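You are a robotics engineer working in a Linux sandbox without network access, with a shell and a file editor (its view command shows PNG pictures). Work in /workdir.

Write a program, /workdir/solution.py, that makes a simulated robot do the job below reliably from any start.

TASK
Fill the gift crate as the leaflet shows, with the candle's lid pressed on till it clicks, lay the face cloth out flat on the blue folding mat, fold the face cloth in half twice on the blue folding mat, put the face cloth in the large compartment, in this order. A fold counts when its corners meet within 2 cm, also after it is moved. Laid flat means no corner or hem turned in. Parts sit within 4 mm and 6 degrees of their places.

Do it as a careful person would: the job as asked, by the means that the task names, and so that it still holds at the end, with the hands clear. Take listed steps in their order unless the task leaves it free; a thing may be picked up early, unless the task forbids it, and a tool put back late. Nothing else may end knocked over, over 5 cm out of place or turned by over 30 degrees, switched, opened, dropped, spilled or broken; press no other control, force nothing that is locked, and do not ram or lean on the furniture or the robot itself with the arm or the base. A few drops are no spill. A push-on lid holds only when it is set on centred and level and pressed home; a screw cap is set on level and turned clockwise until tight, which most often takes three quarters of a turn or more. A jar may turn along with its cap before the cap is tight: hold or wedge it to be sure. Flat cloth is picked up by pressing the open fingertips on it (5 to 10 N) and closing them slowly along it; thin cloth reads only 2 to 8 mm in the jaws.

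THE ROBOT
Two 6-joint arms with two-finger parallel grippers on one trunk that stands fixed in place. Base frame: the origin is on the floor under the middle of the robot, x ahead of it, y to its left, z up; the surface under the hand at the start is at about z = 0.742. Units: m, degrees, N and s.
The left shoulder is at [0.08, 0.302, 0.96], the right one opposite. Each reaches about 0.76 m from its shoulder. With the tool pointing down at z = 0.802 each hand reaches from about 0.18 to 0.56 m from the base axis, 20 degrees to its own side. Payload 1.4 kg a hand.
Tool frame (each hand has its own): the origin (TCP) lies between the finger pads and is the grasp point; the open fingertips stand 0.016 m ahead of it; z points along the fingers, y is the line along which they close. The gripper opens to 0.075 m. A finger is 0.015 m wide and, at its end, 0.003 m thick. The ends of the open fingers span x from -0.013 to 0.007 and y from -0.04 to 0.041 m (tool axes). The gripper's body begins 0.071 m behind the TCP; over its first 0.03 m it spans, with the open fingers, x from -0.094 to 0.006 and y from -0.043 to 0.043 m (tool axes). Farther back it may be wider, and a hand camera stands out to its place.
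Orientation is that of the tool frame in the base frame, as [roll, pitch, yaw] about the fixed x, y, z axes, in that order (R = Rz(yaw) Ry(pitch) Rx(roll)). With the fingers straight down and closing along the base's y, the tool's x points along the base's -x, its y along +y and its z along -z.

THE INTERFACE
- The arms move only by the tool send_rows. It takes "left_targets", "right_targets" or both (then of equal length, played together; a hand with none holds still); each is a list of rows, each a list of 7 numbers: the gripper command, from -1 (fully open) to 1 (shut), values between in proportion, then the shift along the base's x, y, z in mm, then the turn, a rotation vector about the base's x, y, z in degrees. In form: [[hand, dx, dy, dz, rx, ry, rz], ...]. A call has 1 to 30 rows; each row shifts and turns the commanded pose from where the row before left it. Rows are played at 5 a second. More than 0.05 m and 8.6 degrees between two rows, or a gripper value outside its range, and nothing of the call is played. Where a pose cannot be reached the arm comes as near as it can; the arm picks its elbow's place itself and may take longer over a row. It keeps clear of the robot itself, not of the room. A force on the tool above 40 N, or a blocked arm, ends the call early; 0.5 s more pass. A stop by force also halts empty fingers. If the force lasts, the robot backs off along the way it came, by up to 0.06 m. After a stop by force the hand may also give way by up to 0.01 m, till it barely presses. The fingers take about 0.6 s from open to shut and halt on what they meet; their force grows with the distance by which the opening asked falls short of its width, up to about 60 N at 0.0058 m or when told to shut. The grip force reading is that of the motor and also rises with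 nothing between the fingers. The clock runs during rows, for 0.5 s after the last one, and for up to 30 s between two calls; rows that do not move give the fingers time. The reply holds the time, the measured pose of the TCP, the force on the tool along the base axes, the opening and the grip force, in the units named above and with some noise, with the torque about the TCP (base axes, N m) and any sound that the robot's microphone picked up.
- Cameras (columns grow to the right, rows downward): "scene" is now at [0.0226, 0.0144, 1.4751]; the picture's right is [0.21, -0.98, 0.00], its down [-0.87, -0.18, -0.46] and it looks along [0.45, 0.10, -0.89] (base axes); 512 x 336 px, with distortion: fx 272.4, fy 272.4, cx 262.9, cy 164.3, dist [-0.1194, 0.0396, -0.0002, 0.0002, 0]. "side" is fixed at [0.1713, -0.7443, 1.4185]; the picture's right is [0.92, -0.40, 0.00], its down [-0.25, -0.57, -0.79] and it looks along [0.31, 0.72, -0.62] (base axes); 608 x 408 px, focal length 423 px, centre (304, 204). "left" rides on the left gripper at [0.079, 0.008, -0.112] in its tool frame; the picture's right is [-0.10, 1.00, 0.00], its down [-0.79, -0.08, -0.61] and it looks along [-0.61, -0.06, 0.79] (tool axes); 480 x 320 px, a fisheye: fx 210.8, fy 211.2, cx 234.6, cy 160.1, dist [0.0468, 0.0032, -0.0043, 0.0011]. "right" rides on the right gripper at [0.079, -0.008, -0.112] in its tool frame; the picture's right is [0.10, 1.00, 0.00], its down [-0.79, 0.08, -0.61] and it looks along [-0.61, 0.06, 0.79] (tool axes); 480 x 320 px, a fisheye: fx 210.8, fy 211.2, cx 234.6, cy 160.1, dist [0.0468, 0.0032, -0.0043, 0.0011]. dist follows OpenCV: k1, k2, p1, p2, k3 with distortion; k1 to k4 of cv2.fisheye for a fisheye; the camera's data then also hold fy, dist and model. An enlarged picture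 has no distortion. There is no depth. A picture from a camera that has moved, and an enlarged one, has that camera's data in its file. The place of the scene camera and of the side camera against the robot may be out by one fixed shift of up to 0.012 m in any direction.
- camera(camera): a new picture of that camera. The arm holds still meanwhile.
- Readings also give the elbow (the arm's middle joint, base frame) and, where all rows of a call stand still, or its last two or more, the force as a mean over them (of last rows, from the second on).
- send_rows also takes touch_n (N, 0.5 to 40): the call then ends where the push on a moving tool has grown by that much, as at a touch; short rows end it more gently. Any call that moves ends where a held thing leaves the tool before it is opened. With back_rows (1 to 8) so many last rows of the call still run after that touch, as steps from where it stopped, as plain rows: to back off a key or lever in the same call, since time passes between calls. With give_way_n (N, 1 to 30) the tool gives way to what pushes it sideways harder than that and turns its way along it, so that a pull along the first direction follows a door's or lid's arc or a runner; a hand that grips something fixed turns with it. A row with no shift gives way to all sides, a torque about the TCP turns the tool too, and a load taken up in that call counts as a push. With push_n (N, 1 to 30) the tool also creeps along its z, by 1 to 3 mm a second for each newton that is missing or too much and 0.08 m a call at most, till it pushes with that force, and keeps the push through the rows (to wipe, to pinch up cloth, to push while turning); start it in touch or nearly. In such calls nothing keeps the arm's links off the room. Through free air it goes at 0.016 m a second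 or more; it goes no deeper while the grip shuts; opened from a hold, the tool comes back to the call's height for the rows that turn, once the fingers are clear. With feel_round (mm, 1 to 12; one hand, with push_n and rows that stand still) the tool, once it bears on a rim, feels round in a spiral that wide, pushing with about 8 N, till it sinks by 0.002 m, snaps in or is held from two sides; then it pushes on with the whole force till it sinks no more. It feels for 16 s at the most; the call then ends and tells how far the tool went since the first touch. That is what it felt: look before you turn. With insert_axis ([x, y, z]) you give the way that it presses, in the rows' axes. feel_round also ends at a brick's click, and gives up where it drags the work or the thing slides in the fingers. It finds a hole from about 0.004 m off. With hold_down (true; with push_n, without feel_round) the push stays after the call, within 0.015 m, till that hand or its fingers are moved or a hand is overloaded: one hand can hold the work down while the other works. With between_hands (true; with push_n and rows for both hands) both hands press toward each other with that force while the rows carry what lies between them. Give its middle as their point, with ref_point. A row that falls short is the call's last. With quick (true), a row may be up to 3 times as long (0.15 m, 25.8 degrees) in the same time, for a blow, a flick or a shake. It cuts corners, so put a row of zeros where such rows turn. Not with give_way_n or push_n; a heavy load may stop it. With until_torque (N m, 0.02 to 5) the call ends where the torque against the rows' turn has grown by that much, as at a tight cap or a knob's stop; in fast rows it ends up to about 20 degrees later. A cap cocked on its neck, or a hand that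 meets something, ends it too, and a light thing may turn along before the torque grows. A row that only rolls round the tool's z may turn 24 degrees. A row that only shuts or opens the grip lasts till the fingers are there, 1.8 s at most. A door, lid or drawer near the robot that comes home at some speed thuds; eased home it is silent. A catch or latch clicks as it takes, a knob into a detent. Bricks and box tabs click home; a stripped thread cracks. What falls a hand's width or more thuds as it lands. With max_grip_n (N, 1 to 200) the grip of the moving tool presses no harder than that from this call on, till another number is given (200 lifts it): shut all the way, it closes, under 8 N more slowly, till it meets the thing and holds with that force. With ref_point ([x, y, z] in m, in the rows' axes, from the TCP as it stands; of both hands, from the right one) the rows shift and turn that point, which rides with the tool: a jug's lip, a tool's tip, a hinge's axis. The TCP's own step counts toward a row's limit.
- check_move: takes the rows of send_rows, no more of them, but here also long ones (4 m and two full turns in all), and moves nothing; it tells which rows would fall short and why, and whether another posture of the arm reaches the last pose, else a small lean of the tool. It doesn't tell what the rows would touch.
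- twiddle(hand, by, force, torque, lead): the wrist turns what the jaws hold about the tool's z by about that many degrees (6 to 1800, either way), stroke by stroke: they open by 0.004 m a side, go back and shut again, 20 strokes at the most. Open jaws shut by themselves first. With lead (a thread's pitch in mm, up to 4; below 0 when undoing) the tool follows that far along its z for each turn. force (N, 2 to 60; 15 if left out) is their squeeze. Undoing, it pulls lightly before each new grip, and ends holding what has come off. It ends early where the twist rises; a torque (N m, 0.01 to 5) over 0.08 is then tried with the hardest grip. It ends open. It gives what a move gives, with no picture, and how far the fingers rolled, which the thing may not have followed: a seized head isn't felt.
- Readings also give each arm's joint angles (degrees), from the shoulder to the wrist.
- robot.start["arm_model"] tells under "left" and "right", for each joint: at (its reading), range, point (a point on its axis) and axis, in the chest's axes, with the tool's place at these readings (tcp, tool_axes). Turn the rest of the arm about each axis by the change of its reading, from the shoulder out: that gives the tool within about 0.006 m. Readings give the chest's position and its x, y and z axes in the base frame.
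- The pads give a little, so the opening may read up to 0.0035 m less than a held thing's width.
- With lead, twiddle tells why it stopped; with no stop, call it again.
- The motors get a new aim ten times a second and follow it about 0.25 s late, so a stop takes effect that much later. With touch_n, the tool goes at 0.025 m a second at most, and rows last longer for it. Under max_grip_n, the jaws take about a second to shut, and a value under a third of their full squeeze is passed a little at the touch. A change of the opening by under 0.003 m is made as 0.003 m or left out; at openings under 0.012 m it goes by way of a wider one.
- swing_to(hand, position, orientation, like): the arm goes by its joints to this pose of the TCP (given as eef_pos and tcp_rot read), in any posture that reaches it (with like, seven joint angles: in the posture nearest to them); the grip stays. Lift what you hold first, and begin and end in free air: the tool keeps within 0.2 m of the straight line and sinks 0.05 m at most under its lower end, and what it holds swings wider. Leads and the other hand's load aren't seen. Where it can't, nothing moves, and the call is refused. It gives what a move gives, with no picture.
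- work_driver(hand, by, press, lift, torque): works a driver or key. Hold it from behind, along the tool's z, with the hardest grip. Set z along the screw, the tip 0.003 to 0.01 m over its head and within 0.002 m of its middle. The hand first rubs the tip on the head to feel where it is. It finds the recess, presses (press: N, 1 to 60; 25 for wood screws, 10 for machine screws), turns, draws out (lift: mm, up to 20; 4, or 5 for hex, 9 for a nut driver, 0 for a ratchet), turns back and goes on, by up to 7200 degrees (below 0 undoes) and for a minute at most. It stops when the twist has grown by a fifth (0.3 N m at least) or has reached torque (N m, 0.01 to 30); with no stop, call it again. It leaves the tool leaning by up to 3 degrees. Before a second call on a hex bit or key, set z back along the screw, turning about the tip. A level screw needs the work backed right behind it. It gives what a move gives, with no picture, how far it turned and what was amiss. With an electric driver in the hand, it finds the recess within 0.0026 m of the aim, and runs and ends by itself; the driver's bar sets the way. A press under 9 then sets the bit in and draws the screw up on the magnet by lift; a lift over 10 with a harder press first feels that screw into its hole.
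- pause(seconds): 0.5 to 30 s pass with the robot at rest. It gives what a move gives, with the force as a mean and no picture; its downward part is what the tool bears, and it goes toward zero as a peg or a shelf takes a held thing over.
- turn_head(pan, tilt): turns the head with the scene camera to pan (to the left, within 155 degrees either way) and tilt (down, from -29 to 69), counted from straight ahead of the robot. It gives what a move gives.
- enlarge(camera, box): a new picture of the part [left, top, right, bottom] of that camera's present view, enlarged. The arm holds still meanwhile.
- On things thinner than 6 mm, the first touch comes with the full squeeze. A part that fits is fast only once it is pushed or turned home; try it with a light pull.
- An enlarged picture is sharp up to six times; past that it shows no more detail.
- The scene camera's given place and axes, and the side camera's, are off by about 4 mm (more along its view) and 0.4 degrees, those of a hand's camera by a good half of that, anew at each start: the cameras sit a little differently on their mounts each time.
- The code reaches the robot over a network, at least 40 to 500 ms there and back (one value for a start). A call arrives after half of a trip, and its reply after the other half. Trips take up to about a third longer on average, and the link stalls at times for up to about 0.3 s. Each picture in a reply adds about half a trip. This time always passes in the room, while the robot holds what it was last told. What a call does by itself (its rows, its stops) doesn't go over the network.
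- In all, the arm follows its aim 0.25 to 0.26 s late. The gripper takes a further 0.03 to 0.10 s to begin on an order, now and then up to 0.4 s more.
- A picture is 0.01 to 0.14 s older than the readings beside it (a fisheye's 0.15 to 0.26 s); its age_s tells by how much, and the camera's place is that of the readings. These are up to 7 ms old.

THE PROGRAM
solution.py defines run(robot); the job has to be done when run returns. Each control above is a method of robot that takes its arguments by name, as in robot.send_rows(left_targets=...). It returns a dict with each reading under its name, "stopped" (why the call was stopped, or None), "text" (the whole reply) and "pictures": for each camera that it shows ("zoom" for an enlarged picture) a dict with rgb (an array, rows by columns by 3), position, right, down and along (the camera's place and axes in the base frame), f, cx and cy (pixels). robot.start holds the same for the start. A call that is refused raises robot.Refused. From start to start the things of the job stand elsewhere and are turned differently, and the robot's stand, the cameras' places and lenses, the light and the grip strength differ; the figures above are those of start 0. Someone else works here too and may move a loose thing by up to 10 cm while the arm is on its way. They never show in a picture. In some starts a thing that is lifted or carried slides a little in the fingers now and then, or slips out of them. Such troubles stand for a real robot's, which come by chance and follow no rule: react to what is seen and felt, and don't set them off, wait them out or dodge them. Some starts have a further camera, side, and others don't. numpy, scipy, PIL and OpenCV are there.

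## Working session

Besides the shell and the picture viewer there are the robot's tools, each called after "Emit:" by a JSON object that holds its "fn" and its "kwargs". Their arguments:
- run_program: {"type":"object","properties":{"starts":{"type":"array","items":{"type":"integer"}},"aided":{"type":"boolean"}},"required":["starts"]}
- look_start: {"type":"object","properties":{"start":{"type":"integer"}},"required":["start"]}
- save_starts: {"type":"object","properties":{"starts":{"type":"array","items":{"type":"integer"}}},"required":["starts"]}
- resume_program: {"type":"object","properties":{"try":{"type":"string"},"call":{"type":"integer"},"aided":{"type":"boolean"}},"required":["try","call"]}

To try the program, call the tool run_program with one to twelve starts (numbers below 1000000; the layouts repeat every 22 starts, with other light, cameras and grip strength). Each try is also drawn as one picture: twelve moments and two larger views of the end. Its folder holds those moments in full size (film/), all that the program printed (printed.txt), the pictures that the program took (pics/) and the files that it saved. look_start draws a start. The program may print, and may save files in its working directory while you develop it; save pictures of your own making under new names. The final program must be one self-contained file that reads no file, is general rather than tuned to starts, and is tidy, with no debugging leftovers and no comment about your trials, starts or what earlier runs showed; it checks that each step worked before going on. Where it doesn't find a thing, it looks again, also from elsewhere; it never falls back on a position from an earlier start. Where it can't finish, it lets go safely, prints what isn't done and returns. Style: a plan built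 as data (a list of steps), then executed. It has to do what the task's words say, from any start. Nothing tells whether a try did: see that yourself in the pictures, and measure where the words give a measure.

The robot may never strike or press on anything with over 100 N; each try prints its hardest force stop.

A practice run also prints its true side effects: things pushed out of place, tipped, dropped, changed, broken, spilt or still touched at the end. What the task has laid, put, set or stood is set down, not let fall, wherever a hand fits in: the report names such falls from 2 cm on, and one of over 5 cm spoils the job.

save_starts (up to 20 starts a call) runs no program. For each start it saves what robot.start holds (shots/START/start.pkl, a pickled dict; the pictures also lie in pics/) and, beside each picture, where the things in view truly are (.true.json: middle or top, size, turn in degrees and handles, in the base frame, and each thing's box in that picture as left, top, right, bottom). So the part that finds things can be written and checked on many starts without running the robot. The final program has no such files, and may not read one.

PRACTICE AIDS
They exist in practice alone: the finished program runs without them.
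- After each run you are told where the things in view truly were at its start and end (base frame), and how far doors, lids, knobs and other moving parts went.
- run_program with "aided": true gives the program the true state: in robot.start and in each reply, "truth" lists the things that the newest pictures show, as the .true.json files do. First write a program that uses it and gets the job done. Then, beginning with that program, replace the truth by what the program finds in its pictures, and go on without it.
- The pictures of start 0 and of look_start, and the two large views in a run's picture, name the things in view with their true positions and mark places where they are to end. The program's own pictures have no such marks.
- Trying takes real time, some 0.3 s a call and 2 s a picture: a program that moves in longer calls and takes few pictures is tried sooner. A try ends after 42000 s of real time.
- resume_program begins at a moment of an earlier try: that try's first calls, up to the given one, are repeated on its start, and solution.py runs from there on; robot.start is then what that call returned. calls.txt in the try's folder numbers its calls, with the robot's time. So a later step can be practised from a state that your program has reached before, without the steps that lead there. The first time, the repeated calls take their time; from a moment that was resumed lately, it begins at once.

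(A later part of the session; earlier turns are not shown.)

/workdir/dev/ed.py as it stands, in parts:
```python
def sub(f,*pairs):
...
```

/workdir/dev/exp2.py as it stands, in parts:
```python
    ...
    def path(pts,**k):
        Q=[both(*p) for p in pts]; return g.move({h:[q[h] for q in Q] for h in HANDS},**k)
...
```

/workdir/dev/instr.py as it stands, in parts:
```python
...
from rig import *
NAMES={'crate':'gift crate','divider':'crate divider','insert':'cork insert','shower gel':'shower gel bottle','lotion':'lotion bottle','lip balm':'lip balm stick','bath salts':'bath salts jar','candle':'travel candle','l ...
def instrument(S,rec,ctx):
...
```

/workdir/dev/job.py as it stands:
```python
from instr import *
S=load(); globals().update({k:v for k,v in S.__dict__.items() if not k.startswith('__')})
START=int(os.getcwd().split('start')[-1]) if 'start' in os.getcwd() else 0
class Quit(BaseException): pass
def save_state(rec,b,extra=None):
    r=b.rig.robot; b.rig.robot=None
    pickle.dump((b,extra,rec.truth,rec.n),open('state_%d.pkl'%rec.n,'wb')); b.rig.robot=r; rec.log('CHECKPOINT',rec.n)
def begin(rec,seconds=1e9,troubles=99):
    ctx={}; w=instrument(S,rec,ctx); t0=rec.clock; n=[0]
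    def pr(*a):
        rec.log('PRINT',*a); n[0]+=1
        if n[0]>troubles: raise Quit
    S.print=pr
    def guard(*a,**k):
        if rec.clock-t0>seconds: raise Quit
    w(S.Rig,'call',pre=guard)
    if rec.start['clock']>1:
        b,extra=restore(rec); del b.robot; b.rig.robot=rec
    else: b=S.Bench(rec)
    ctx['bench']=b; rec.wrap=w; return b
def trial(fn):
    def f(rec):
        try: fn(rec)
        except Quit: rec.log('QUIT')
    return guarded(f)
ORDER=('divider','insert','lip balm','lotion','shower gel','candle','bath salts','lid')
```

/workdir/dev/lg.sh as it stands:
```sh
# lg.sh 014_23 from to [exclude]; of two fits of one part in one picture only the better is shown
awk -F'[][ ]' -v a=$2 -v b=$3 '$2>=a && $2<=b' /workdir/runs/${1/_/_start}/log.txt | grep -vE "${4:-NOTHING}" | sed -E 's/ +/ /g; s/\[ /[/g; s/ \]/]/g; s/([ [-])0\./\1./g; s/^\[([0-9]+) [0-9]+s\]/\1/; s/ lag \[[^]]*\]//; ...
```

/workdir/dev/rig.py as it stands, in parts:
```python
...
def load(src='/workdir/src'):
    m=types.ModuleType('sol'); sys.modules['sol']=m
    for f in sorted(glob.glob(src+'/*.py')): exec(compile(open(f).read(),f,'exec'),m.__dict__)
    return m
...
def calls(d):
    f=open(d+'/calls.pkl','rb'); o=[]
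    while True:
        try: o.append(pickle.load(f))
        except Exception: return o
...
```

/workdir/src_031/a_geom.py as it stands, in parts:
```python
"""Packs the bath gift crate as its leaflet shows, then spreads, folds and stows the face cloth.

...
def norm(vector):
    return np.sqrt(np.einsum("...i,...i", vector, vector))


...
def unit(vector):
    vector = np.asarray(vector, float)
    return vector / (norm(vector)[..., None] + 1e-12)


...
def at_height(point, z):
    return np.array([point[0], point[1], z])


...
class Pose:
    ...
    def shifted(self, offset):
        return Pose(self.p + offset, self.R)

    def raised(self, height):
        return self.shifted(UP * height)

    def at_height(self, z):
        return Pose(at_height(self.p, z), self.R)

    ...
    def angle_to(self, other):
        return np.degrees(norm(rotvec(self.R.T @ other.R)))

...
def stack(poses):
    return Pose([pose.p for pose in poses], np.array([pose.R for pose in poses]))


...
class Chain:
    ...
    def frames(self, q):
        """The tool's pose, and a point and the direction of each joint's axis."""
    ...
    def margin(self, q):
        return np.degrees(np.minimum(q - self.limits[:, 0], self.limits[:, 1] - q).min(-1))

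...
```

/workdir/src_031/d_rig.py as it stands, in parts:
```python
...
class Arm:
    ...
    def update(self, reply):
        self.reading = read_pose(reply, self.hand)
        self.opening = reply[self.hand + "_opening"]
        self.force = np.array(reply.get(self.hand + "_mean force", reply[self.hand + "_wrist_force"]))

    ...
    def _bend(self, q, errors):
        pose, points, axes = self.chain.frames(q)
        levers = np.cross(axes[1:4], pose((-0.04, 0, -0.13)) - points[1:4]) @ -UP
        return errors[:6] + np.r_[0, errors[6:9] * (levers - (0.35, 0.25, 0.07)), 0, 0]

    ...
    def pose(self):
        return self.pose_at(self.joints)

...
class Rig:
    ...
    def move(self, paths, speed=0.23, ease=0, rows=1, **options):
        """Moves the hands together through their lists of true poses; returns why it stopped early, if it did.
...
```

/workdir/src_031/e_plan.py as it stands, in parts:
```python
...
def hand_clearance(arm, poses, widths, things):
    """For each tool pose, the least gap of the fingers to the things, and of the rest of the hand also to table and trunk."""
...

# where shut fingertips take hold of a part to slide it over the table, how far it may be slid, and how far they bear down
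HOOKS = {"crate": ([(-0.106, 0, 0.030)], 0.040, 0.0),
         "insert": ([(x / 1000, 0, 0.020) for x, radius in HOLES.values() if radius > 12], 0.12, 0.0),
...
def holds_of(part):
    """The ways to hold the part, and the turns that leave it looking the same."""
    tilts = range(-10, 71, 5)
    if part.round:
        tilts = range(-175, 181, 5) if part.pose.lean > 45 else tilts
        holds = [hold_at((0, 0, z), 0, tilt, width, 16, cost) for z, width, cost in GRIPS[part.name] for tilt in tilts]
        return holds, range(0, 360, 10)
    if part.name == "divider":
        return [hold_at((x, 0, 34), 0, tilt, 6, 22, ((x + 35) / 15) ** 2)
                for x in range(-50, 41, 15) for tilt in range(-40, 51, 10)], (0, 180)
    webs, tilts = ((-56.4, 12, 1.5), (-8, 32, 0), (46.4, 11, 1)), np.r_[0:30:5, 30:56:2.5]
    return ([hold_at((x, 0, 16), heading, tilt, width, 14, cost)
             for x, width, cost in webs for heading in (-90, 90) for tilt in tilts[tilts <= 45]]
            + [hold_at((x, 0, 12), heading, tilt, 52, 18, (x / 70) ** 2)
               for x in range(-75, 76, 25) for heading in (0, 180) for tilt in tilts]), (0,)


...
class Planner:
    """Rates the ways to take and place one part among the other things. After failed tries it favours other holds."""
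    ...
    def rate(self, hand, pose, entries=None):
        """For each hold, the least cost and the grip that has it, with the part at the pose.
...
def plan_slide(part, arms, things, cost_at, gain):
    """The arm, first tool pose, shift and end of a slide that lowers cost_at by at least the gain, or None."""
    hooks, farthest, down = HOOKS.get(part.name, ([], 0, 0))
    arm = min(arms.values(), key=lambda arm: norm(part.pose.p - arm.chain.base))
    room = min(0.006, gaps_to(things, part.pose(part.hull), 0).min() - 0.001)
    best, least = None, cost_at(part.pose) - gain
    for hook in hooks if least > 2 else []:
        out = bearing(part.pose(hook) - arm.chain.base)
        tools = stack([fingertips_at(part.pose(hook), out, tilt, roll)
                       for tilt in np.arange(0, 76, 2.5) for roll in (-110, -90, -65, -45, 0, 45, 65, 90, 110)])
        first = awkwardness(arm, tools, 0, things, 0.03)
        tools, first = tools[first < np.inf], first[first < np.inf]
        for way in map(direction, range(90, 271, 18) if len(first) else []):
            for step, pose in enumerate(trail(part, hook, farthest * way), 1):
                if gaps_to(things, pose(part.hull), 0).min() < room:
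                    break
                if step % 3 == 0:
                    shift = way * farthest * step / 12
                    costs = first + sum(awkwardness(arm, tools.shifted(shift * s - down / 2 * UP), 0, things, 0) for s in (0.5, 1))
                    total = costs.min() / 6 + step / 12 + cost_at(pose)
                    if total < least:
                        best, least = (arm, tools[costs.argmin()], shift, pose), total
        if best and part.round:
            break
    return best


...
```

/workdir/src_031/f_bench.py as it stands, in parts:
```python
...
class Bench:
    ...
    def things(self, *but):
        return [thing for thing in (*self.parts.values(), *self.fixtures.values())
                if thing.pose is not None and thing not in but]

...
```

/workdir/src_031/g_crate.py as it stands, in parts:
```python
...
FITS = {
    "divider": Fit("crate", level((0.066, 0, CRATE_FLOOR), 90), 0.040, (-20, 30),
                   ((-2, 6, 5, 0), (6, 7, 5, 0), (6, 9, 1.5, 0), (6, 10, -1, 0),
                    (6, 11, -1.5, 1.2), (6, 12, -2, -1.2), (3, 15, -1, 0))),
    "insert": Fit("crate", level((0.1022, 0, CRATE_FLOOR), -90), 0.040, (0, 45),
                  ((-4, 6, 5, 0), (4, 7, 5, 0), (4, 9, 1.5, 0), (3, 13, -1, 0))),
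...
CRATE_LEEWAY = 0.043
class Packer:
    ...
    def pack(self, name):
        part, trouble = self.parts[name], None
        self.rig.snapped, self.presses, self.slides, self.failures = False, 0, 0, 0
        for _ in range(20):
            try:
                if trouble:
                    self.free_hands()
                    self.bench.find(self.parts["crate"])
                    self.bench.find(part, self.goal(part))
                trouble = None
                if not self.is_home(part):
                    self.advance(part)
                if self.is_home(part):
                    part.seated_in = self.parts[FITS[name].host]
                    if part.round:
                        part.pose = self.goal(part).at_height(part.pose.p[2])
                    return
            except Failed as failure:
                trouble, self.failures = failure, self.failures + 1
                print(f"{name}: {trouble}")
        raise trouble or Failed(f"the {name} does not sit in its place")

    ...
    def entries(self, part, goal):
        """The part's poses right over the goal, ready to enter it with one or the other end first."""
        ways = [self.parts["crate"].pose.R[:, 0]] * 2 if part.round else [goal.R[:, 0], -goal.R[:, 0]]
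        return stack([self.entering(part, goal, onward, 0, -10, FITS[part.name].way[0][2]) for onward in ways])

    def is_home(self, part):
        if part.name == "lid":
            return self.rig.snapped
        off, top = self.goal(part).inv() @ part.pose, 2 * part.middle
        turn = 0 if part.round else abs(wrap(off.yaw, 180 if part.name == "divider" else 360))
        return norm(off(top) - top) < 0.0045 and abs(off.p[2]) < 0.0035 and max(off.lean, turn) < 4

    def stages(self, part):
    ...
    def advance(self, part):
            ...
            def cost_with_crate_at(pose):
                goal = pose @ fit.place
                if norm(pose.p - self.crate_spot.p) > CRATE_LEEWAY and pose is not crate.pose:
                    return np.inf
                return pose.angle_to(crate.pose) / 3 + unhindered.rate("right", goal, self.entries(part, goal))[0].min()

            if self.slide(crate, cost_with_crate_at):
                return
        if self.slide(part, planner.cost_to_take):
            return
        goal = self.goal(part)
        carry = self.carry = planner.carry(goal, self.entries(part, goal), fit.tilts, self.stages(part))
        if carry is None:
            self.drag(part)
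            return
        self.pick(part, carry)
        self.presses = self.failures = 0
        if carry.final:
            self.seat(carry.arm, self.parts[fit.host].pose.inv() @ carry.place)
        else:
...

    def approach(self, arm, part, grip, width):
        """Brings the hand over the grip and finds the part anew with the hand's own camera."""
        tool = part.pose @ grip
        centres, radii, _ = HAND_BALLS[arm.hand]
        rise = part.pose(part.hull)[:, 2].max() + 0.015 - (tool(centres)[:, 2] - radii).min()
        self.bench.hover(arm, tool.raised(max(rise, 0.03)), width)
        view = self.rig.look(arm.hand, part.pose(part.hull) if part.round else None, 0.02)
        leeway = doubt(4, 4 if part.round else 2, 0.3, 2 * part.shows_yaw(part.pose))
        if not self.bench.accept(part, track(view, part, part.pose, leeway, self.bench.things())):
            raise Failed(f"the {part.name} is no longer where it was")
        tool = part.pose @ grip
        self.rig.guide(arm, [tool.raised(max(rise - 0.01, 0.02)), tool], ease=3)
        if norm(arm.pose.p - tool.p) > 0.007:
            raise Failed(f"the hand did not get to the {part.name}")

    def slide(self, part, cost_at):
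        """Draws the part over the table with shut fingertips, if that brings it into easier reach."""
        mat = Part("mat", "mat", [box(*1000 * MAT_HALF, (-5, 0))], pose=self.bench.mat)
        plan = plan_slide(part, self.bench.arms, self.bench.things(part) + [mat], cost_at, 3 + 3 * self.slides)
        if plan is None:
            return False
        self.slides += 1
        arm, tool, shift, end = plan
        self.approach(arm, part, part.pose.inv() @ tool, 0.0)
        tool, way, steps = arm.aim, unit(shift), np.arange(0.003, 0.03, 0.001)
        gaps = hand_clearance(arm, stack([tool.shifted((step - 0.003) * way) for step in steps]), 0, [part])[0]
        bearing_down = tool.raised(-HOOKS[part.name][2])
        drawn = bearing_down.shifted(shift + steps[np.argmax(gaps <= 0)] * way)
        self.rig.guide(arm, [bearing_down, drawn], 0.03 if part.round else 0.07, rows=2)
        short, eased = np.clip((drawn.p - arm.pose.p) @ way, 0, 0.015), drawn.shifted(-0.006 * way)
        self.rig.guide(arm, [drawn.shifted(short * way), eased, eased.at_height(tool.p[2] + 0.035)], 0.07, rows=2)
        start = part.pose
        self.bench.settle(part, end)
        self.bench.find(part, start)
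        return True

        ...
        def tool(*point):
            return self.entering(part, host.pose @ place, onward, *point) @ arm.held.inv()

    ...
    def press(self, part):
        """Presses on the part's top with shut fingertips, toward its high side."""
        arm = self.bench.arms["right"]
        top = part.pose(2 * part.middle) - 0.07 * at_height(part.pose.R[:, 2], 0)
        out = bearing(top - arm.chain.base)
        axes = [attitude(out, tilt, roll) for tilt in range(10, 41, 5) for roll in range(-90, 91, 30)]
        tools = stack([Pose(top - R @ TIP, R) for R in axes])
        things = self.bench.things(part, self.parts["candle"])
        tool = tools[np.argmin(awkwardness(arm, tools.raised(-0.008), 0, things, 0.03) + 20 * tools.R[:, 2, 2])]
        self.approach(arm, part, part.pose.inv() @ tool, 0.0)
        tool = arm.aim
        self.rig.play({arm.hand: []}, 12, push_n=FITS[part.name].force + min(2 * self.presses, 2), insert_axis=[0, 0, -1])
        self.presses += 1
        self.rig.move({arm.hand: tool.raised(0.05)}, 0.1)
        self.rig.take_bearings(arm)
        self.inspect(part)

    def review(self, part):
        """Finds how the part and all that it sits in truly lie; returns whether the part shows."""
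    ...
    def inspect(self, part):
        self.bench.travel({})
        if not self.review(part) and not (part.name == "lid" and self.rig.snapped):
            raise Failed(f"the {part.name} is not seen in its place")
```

```bash
cd /workdir/dev; bash lg.sh 031_387 319 326 "crate q|FIND|travel" | uniq -w 12; echo ...; bash lg.sh 031_387 345 356 "FIND|travel" | uniq -w 12 | cut -c1-150;  echo; bash lg.sh 031_387 125 143 "crate q|FIND" | uniq -w 12 | grep -vE "insert q" | cut -c1-120; grep -E "SLIDE|PICK (insert|divider)" ../runs/031_start387/log.txt | sed -E 's/ +/ /g' | cut -c1-130; python3 show.py 3 0.7 031_387:324,326,328,336,344,350 031_387:139
```

```text
320 candle q .85 [-.2 1.5 -.6] .6° err [3.1 -.2 .7] lean 17.9/19
320 insert q .76 [2.5 -.8 .6] .2° err [2.2 .3 .6] yaw -.3 lean .1/0
320 rel [-6.2 2 35.2] lean 17.8 
321 r z .8227 off [-2 .6 .7] [.1 .3 -.1] F [-2  -] o .0369
322 candle q .89 [-.1  ] .1° err [3.2 -.6 .4] lean 18.4/19
322 insert q .71 [-.1 -.3 -.1] .1° err [2.2 - .5] yaw -.3 lean .1/0
322 rel [-4.4 .8 26] lean 18.4 
323 r z .8226 off [.9  .2] [-.1 -.2 -.1] F [-2 - ] o .0369
324 candle q .86 [.1 - -] .1° err [3.6 -.4 .3] lean 17.9/19
324 insert q .76 [.6 .1 -.1] .1° err [2.8 .1 .4] yaw -.2 lean .1/0
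324 rel [-1.5 -.1 24.8] lean 17.8 
325 r z .8045 off [-2.4 -.4 -2.2] [.1 1 ] F [3 -1 -1] o .0366
326 candle q .51 [.9 - 1.2] 3.4° err [4 -.9 -.6] lean 2.4/14
326 insert q .00 [  ] .0° err [4.8 -.9 .4] yaw .8 lean .1/0
326 rel [2.5 -1.2 4.9] lean 2.4 
...
346 grip {'right': (0.012, .012, .2)}
347 crate q .44 [8.3 10.1 .7] 6.1° err [-8.6 27.1 .7] yaw .6 lean .0/0
350 spot crate q .75 err [.5 -.3 -.9] yaw .5 lean .0/0
351 crate q .82 [.3 -.4 -.4] .0° err [.7 -.7 -1.4] yaw .5 lean .0/0
352 candle q .37 [7.2 7.4 -] .0° err [-13.2 10.4 5.3] lean 17.1/0
353 candle q .92 [2.4 -1 -.4] .0° err [2 -.9 -1.8] lean .0/0
356 HOME candle [- - -.4] {'centre': [.642, -.488, .78], 'yaw': -166.0, 'tilt': 0, 'foot_top_z': [.758, .802]}
356 CHECKPOINT 356
356 PACK bath salts
356 PICK bath salts left hd -40 tilt 45 -> hd -50 tilt 45 tip [4.6  47] w .034 final False

125 divider q .83 [.6 -.5 -.1] 1.4° err [.8 .7 -.1] yaw -.3 lean 1.4/0
125 HOME divider [-.4 -1.3 -.1] {'centre': [.579, -.413, .772], 'yaw': 89.0, 'tilt': 0, 'foot_top_z': [.746, .798]}
125 CHECKPOINT 125
125 PACK insert
125 SLIDE insert right [19.8 2.9 20] [.84 -.21 -.5] [ 120 ] to [.781 -.356 .739] -179
126 travel r [.751 -.472 .797] m 3.5 o .0
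128 r z .7632 off [.8 .3 2.6] [-.1 -.8 .2] F [-4 1 3] o .0
129 r z .7633 off [2.5 -1.3 4.9] [-.4 -1.5 -.3] F [-3 -1 4] o .0
130 r z .7983 off [1.2  -.7] [.1 -.5 .1] F [5  -2] o .0
132 SLIDE insert right [19.2 .7 20] [.86 -.08 -.5] [ 60 ] to [.783 -.307 .739] 175
133 travel r [.751 -.367 .797] m 10.2 o .0
135 r z .7659 off [.3 .1 -.3] [.2  -.3] F [-3 1 2] o .0
136 r z .7659 off [-.2 -1.4 -1.7] [.1 .1 -.2] F [5 - -2] o .0
137 r z .8009 off [.6 .1 -1.1] [- -.4 .1] F [5 - -2] o .0
139 PICK insert right hd -6 tilt 52 -> hd 60 tilt 53 tip [44  12] w .052 final False
140 travel r [.729 -.314 .794] m 3.3 o .0699
142 ! send_rows stopped in row 6 (right hand): the arm was blocked (hand on something outside); the commanded pose is no
142 PRINT insert: the right hand was stopped: stopped in row 6 (right hand): the arm was blocked (hand on something outs
142 FREE_HANDS
[23 26s] SLIDE crate right [-106.6 0.2 30. ] [ 0.29 -0.07 -0.95] [-38. -12.4 0. ] to [ 0.487 -0.391 0.739] 4
[30 42s] SLIDE crate right [-107.1 0.3 30. ] [ 0.25 -0.07 -0.97] [-11.8 -16.2 0. ] to [ 0.485 -0.398 0.739] 6
[37 55s] PICK divider right hd -5 tilt 20 -> hd 120 tilt 20 tip [-35.2 0. 34. ] w 0.006 final False
[47 73s] PICK divider right hd 120 tilt -30 -> hd 92 tilt -30 tip [-41.5 0. 34. ] w 0.006 final True
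[125 158s] SLIDE insert right [19.8 2.9 20. ] [ 0.84 -0.21 -0.5 ] [ 0. 120. 0.] to [ 0.781 -0.356 0.739] -179
[132 176s] SLIDE insert right [19.2 0.7 20. ] [ 0.86 -0.08 -0.5 ] [ 0. 60. 0.] to [ 0.783 -0.307 0.739] 175
[139 192s] PICK insert right hd -6 tilt 52 -> hd 60 tilt 53 tip [44. 0. 12.] w 0.052 final False
[148 207s] PICK insert right hd -6 tilt 53 -> hd 60 tilt 53 tip [44. 0. 12.] w 0.052 final False
[157 223s] PICK insert right hd -6 tilt 53 -> hd 60 tilt 53 tip [44. 0. 12.] w 0.052 final False
[166 238s] PICK insert right hd -6 tilt 53 -> hd 60 tilt 53 tip [44. 0. 12.] w 0.052 final False
[175 254s] PICK insert right hd -6 tilt 53 -> hd 60 tilt 53 tip [44. 0. 12.] w 0.052 final False
[184 269s] PICK insert right hd -6 tilt 55 -> hd 60 tilt 55 tip [43.5 0. 12. ] w 0.052 final False
[193 284s] PICK insert right hd -6 tilt 53 -> hd 60 tilt 53 tip [44. 0. 12.] w 0.052 final False
[202 304s] PICK insert right hd -30 tilt 30 -> hd -2 tilt 30 tip [-8. 1.7 16. ] w 0.032 final True
[385 607s] SLIDE lid right [14.1 2. 13. ] [ 0.78 0.26 -0.57] [ -0. -60. 0.] to [ 0.714 -0.143 0.74 ] 0
[398 627s] SLIDE lid right [14.2 1.9 13. ] [ 0.83 0.26 -0.5 ] [ -0. -60. 0.] to [ 0.715 -0.151 0.741] 0
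7
```

View /workdir/view/a.png

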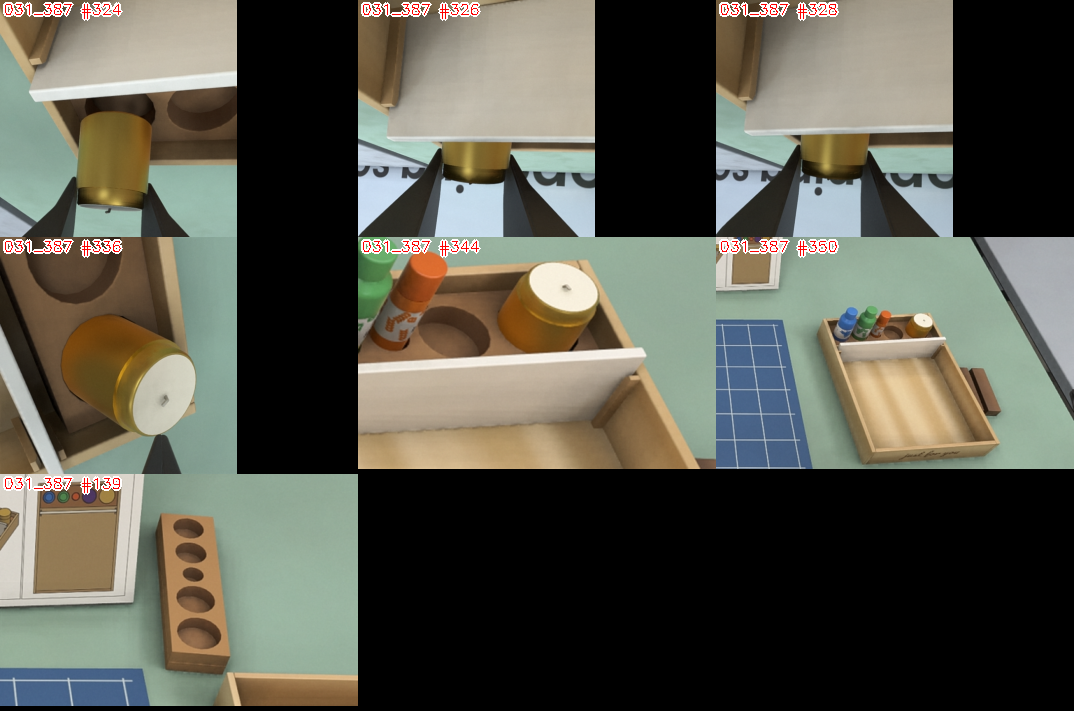

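```bash
cd /workdir/dev; bash lg.sh 031_387 418 462 "FIND|travel" | uniq -w 12 | cut -c1-150;  python3 - <<'E'
from land import *
C=calls('/workdir/runs/031_start387'); last={}
for c in C:
    if not c: continue
    for t in c[2].get('truth',[]):
        if t['name'] in('gift crate','travel candle'):
            v=(*t['centre'],); 
            if t['name'] not in last or np.abs(np.subtract(v,last[t['name']])).max()>.0025: print(c[2]['n'],t['name'][-6:],t['centre'],t['yaw'],t['tilt'],end=' | '); last[t['name']]=v
E
```

```text
418 grip {'right': (0.0538, .0537, .1)}
419 r z .7743 off [2.9 .1 1.3] [.3 -.8 .1] F [1  -2] o .0537
419 PICK lid right hd 30 tilt 40 -> hd 14 tilt 40 tip [3.6  6.5] w .039200000000000006 final True
421 lid q .70 [-.1 -1.4 2.8] .5° err [-3.2 .4 1.4] lean .5/0
422 r z .7625 off [-.1 -1.6 -.4] [-.2 - -.3] F [-1  2] o .0537
423 grip {'right': (0.0, .0378, 34.8)}
423 SEAT
425 lid q .91 [1.9 1.8 .7] 1.3° err [-1.8 -1.7 -1.1] lean 12.7/12
425 candle q .83 [-.6 -2.5 .2] .1° err [-1.5 -2.1 -.2] lean .1/0
425 rel [-.8 2.6 28.4] lean 12.7 
426 r z .8286 off [.9 -.6 1.1] [-.1 -.4 .2] F [-3 2 1] o .0378
427 lid q .92 [.4 .2 -.1] .3° err [-2.2 -1.6 -1.7] lean 12.6/11
427 candle q .81 [-1.1 .6 -.6] .1° err [-2.6 -1.5 -.8] lean .2/0
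427 rel [-.1 -1 18.4] lean 12.5 
428 r z .8281 off [-.4 -.2 -3] [- .1 -] F [ - -1] o .0378
429 lid q .90 [.1  ] .1° err [-1.1 -1.4 -1.4] lean 12.0/11
429 lid q .89 [.1  ] .1° err [-1.1 -1.4 -1.4] lean 12.0/11
429 candle q .69 [.7 .1 .2] .2° err [-1.9 -1.4 -.6] lean .3/0
429 rel [-3.8 -.9 13.5] lean 11.8 
430 r z .8152 off [2.9 -.4 3.8] [-.2 -.7 .2] F [1 -3 5] o .0378
431 lid q .87 [.2 .1 -.1] .2° err [1.6 -1.1 -.3] lean 1.6/3
432 r z .8308 off [-.4 -.5 -.2] [-.1 -.1 .1] F [3 -2 -] o .0378
433 lid q .90 [-.2 - -] 2.4° err [1.8 -2.4 -.6] lean 2.1/4
433 candle q .73 [3.4 -.8 .8] .1° err [1.4 -2.3 .2] lean .4/0
433 rel [-2.8 .8 16.3] lean 2.3 
434 r z .8289 off [-1.4 1.3 -2.2] [- .5 .1] F [  -1] o .0378
435 lid q .90 [-.4 -.4 .9] 2.1° err [-1 -.3 -2] lean 13.3/12
435 candle q .65 [-2.7 1.4 -1.3] .1° err [-1.3 -.8 -1.1] lean .5/0
435 rel [-2.2 -.6 16.5] lean 13.0 
436 r z .8268 off [1.3 -.5 1.3] [-.3 -.3 ] F [-1 2 ] o .0378
437 lid q .91 [-.1 - ] .5° err [-2.7 -1.4 -1.7] lean 12.7/11
437 candle q .71 [-.9 -1.2 -] .1° err [-2.2 -2.1 -1.2] lean .4/0
437 rel [-1 .6 17.8] lean 12.4 
438 r z .8268 off [.3 .2 .7] [-.2  .1] F [-5 1 -] o .0378
439 lid q .89 [.1  -] .2° err [-2.2 -2 -1.4] lean 12.4/11
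439 candle q .66 [ -.3 .1] .0° err [-2.2 -2.3 -1.1] lean .4/0
439 rel [-2.5 .3 17] lean 12.1 
440 r z .8138 off [.7 .3 2.1] [-.2 -.5 ] F [ - 1] o .0378
441 lid q .79 [- .1 .1] .2° err [.9 -1.3 .1] lean 1.2/1
442 r z .8102 off [1.7 -.8 3.3] [-.2 -.3 -.1] F [-1 2 2] o .0378
443 lid q .84 [ - -.2] .8° err [.9 -2.8 -.6] lean 1.4/1
443 LET_GO
444 grip {'right': (0.0438, .0438, .1)}
445 r z .8312 off [.3 .1 2.4] [-.3 -.6 .1] F [3 -1 -] o .0438
445 PRESS
447 lid q .87 [.2 2.4 1.6] .2° err [1.1 -.4 1] lean 1.3/0
448 r z .8219 off [1.1 .7 .8] [.1 .1 -.4] F [ - 1] o .0
449 ! send_rows None ['heard: snap']
453 crate q .21 [-4.6 -1.3 -] .0° err [20.5 -17.3 -] yaw 5.5 lean .0/0
454 insert q .23 [-3.6 -.9 -] .3° err [24.7 -8.4 -.6] yaw 7.9 lean .0/0
455 lid q .15 [-1.3 -.3 -.3] .3° err [15.3 -3.5 -1.5] lean .3/45
455 lid q .07 [-2 1 -.8] .2° err [17 -.4 1.1] lean 1.4/45
455 HOME lid [  3.2] {'centre': [.625, -.487, .801], 'yaw': 19.0, 'tilt': 45, 'foot_top_z': [.779, .823]}
455 SPREAD
455 CHECKPOINT 455
456 crate q .59 [-2.6 15.9 -.5] 5.3° err [22.3 - -1.1] yaw .2 lean .0/0
459 spot crate q .80 err [-.1 .6 -.6] yaw .2 lean .0/0
460 crate q .88 [.4 -.3 -.4] .0° err [.3 .3 -1] yaw .2 lean .0/0
462 CLOTH look [[-23, 314, 5], [-103, 254, 1], [-75, 103, 3], [47, 291, 5]] top 57 open .34
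462 quad [[-84, 343], [-74, 104], [25, 136], [48, 292]] area .34 corners [(49, 291, .0), (-109, 205, .9), (-74, 104, .1), (26, 137
462 by_two_corners len 245
462 PERFORM l .9 [20, 269] 43/-5/32 > [97, 115, 11] 54/0/47 | r 1.0 [-55, 135] -112/-5/25 > [97, -123, 11] -55/0/32
0 candle [0.592, 0.277, 0.762] -68.0 0 | 0  crate [0.53, -0.38, 0.763] -90.0 0 | 27  crate [0.51, -0.384, 0.763] -89.0 0 | 28  crate [0.502, -0.385, 0.763] -89.0 0 | 34  crate [0.499, -0.387, 0.763] -88.0 0 | 61  crate [0.499, -0.395, 0.763] -89.0 0 | 73  crate [0.501, -0.399, 0.763] -90.0 0 | 86  crate [0.503, -0.405, 0.763] -91.0 0 | 115  crate [0.511, -0.41, 0.763] -91.0 0 | 271  crate [0.514, -0.411, 0.763] -91.0 0 | 310 candle [0.422, -0.064, 0.783] -118.0 0 | 312 candle [0.421, -0.063, 0.764] -118.0 1 | 319 candle [0.617, -0.481, 0.814] -169.0 19 | 321 candle [0.619, -0.482, 0.805] -169.0 19 | 323 candle [0.622, -0.483, 0.804] -169.0 19 | 325 candle [0.618, -0.483, 0.786] -170.0 14 | 327 candle [0.621, -0.484, 0.786] -170.0 16 | 338 candle [0.652, -0.487, 0.78] -164.0 0 | 338  crate [0.54, -0.43, 0.763] -84.0 0 | 339 candle [0.642, -0.488, 0.78] -166.0 0 | 339  crate [0.531, -0.427, 0.763] -86.0 0 | 449 candle [0.644, -0.492, 0.786] -152.0 43 | 450 candle [0.592, -0.477, 0.797] -158.0 9 | 450  crate [0.507, -0.414, 0.763] -91.0 0 | 452 candle [0.61, -0.485, 0.786] -150.0 45 | 
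```

```bash
cd /workdir/dev
python3 - <<'E'
from job import *
from land import calls
C=calls('/workdir/runs/031_start387'); b,_,truth,n=pickle.load(open('/workdir/runs/031_start387/state_125.pkl','rb')); a=b.arms['right']
R={c[2]['n']:c for c in C if c and 'n' in c[2]}
for n in(140,142,151,187,196):
    r=R[n][2]; a.update(r); T=a.pose; print(n,T(TIP).round(3),'F',a.force,r['right_wrist_torque'],'m %.1f'%a.margin(T),[(t.name,np.round(1000*np.ravel(hand_clearance(a,stack([T]),.07,[t])),1).tolist()) for t in b.things() if t.name in('divider','crate')],len(R[n][1]['right_targets']))
c,rad,_=HAND_BALLS['right']; a.update(R[142][2]); P=a.pose(c); print('table gap',(1000*(P[:,2]-rad-.74)).min().round(1),c[np.argmin(P[:,2]-rad)])
for n in(337,448):
    a.update(R[n][2]); T,pts,ax=a.chain.frames(a.joints+a._bend(a.joints,a.errors)); d=T(TIP)-pts[3]; print(n,'lever',norm(d[:2]).round(3),'angle',np.degrees(np.arctan2(norm(d[:2]),-d[2])).round(),'margin',a.margin(a.pose).round(),'r',norm((T(TIP)-a.chain.base)[:2]).round(3),a.errors[9:12].round(3))
E
for f in ../runs/03[01]_*/log.txt; do grep -B2 "HOME lid" $f | sed -E 's/ +/ /g' | awk '/track lid/{printf "%s ",$6} /HOME/{print $5,$6,$7,$8}' | cut -c1-34; done | tr '\n' '|'
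```

```text
140 [ 0.739 -0.312  0.781] F [-3.9 -0.5  0.6] [0.02, 0.06, 0.0] m 2.6 [('crate', [30.0, 9.2]), ('divider', [30.0, 12.6])] 19
142 [ 0.738 -0.316  0.769] F [3.5 0.6 6.8] [-0.07, 1.17, -0.17] m 1.6 [('crate', [30.0, 3.3]), ('divider', [30.0, 10.4])] 6
151 [ 0.738 -0.316  0.769] F [3.5 1.2 7.4] [-0.04, 1.2, -0.19] m 2.9 [('crate', [30.0, 3.4]), ('divider', [30.0, 10.5])] 6
187 [ 0.738 -0.315  0.775] F [ 0.6  2.4 11.6] [0.02, 2.01, -0.25] m 9.2 [('crate', [30.0, 3.9]), ('divider', [30.0, 11.2])] 6
196 [ 0.739 -0.31   0.747] F [-5.9 -1.5  1. ] [0.03, 0.06, 0.04] m 2.5 [('crate', [30.0, 6.7]), ('divider', [30.0, 6.7])] 6
table gap 26.2 [0.005  0.0013 0.0145]
337 lever 0.116 angle 27.0 margin 22.0 r 0.593 [-0.023 -0.006 -0.004]
448 lever 0.133 angle 31.0 margin 14.0 r 0.631 [-0.023 -0.006 -0.004]
0.76 0.80 [ 0. -0. 3.]|0.80 0.81 [ 0. -0. 1.1]|0.85 0.85 [-0. -0. 3.6] {'centre':|0.79 0.82 [ 0. -0. 4.]|0.80 0.79 [ 0. -0. 1.5]|0.77 0.80 [-0. 0. 2.2] {'centre':|0.78 0.81 [-0. 0. 3.6] {'centre':|0.74 0.72 [ 0. -0. 1.]|0.76 0.75 [ 0. -0. 1.1]|0.74 0.76 [0. 0. 2.2] {'centre':|0.76 0.77 [-0. -0. 3.] {'centre':|0.77 0.77 [0. 0. 2.] {'centre':|0.68 0.72 [0. 0. 1.5] {'centre':|0.75 0.74 [ 0. -0. 1.5]|0.79 0.80 [-0. -0. 3.5] {'centre':|0.72 0.74 [-0. 0. 3.8] {'centre':|0.80 0.80 [-0. 0. 3.2] {'centre':|0.15 0.07 [0. 0. 3.2] {'centre':|0.81 0.80 [-0. -0. 1.8] {'centre':|0.81 0.83 [ 0. -0. 2.6]|0.77 0.76 [-0. -0. 2.2] {'centre':|0.81 0.81 [-0. -0. 1.6] {'centre':|0.77 0.77 [ 0. -0. 1.1]|
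```

```bash
cd /workdir && cat > /tmp/e1.py <<'E'
import sys; sys.path.insert(0,'/workdir/dev')
from ed import sub
sub('src/g_crate.py',
('''        if part.name == "divider":
            unhindered''','''        goal = self.goal(part)
        carry = self.carry'''),
'''        if self.slide(crate, partial(self.cost_with_crate_at, part)) or self.slide(part, planner.cost_to_take):
            return
''',
'''    def approach(self, arm, part, grip, width):
''','''    def cost_with_crate_at(self, part, pose):
        """How hard it is to seat the part with the crate at this pose. At full stretch a hand presses outward as well as down."""
        crate, arm = self.parts["crate"], self.bench.arms["right"]
        moved, candle = pose.p - self.crate_spot.p, pose @ FITS["insert"].place @ FITS["candle"].place
        if norm(moved) > CRATE_LEEWAY and pose is not crate.pose:
            return np.inf
        cost = pose.angle_to(crate.pose) / 3 + 200 * max(0, moved[1]) + 300 * max(0, norm((candle.p - arm.chain.base)[:2]) - 0.535)
        if part.name == "divider":
            goal = pose @ FITS[part.name].place
            cost += Planner(part, self.bench.arms, []).rate("right", goal, self.entries(part, goal))[0].min()
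        return cost

    def approach(self, arm, part, grip, width):
''',
'''        part, trouble = self.parts[name], None
''','''        part, trouble = self.parts[name], None
        self.crate_spot = self.crate_spot or self.parts["crate"].pose
''',
'''        if part.name == "lid":
            return self.rig.snapped
        off, top = self.goal(part).inv() @ part.pose, 2 * part.middle
''','''        off, top = self.goal(part).inv() @ part.pose, 2 * part.middle
        if part.name == "lid":
            return self.rig.snapped and norm(off.p) < 0.009
''',
'cost_at, 3 + 3 * self.slides)','cost_at, 3 * max(0.3, 1 + self.slides - self.failures))',
'[drawn.shifted(short * way), eased,','[drawn.shifted(short * way)] * 2 + [eased,',
'self.rig.move({arm.hand: tool.raised(0.05)}, 0.1)','self.rig.move({arm.hand: arm.aim.at_height(tool.p[2] + 0.05)}, 0.1)',
'if not self.review(part) and not (part.name == "lid" and self.rig.snapped):','if not self.review(part):')
sub('src/e_plan.py',
'''# where shut fingertips take hold of a part to slide it over the table, how far it may be slid, and how far they bear down
HOOKS = {"crate": ([(-0.106, 0, 0.030)], 0.040, 0.0),''','''# where shut fingertips take hold of a part to slide it over the table, how far it may be slid, and how far they bear down
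HOOKS = {"crate": ([(-0.106, 0, 0.030), (-0.106, 0.075, 0.030)], 0.042, 0.0),''',
'''        for way in map(direction, range(90, 271, 18) if len(first) else []):
''','''        ways = [way for way in map(direction, range(90, 271, 18))
                if part.name != "crate" or way @ unit(at_height(part.pose(hook) - part.pose.p, 0)) > 0.92]
        for way in ways if len(first) else []:
''')
E
python3 /tmp/e1.py; sed -n '/def advance/,/self.pick/p' src/g_crate.py; cd dev; L="[13,1]" timeout 300 python3 mock.py -23 2>&1 | grep -v HIT | cut -c1-130 & L="[13,19]" timeout 300 python3 mock.py 0 2>&1 | grep -v HIT | cut -c1-130 | uniq -w 25 ; wait; python3 show.py 3 0.8 031_384:335 031_390:351 031_386:317
```

```text
    def advance(self, part):
        """Takes the part one stretch toward its place, or first slides what is out of reach nearer."""
        bench, fit, crate = self.bench, FITS[part.name], self.parts["crate"]
        off = self.goal(part).inv() @ part.pose
        # the candle sits so tight that pulling it out again would take the insert along
        if part.round and norm(off.p[:2]) < 0.005 and off.p[2] < 0.7 * fit.depth and (self.presses < 2 or part.name == "candle"):
            self.press(part)
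            return
        planner = Planner(part, bench.arms, bench.things(part), self.failures)
        if self.slide(crate, partial(self.cost_with_crate_at, part)) or self.slide(part, planner.cost_to_take):
            return
        goal = self.goal(part)
        carry = self.carry = planner.carry(goal, self.entries(part, goal), fit.tilts, self.stages(part))
        if carry is None:
            self.drag(part)
            return
        self.pick(part, carry)
13 [1 2]  SLIDE crate right [-107.6    0.3   30. ] [ 0.21 -0.05 -0.98] [-42.   0.   0.] to [ 0.488 -0.38   0.74 ] 0
13 [16 33]  SLIDE insert right [19.8  2.9 20. ] [ 0.8  -0.19 -0.57] [-97.1 -70.5   0. ] to [ 0.688 -0.534  0.74 ] -163
13 [123 273]  SLIDE lid right [13.8  2.8 13. ] [ 0.8   0.27 -0.54] [ -0. -60.   0.] to [ 0.719 -0.137  0.74 ] -7
13 clock 334 cpu 16.4
19 [120 257]  SLIDE lid left [ 4.1 -5.2 13. ] [ 0.86 -0.07 -0.5 ] [-60.   0.   0.] to [0.723 0.232 0.74 ] 122
19 clock 322 cpu 14.8
13 [1 2]  SLIDE crate right [-106.6    0.1   30. ] [ 0.29 -0.06 -0.95] [-42.   0.   0.] to [ 0.488 -0.38   0.74 ] 0
13 [25 56]  SLIDE insert right [63.9  2.8 20. ] [ 0.77 -0.21 -0.61] [-97.1 -70.5   0. ] to [ 0.686 -0.526  0.74 ] -159
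13 [132 294]  SLIDE lid right [13.8  2.8 13. ] [ 0.8   0.27 -0.54] [ -0. -60.   0.] to [ 0.719 -0.137  0.74 ] -7
13 clock 357 cpu 17.8
1 [1 2]  SLIDE crate right [-108.     0.5   30. ] [ 0.17 -0.04 -0.98] [-42.   0.   0.] to [ 0.438 -0.38   0.74 ] 0
1 clock 296 cpu 15.8
3
```

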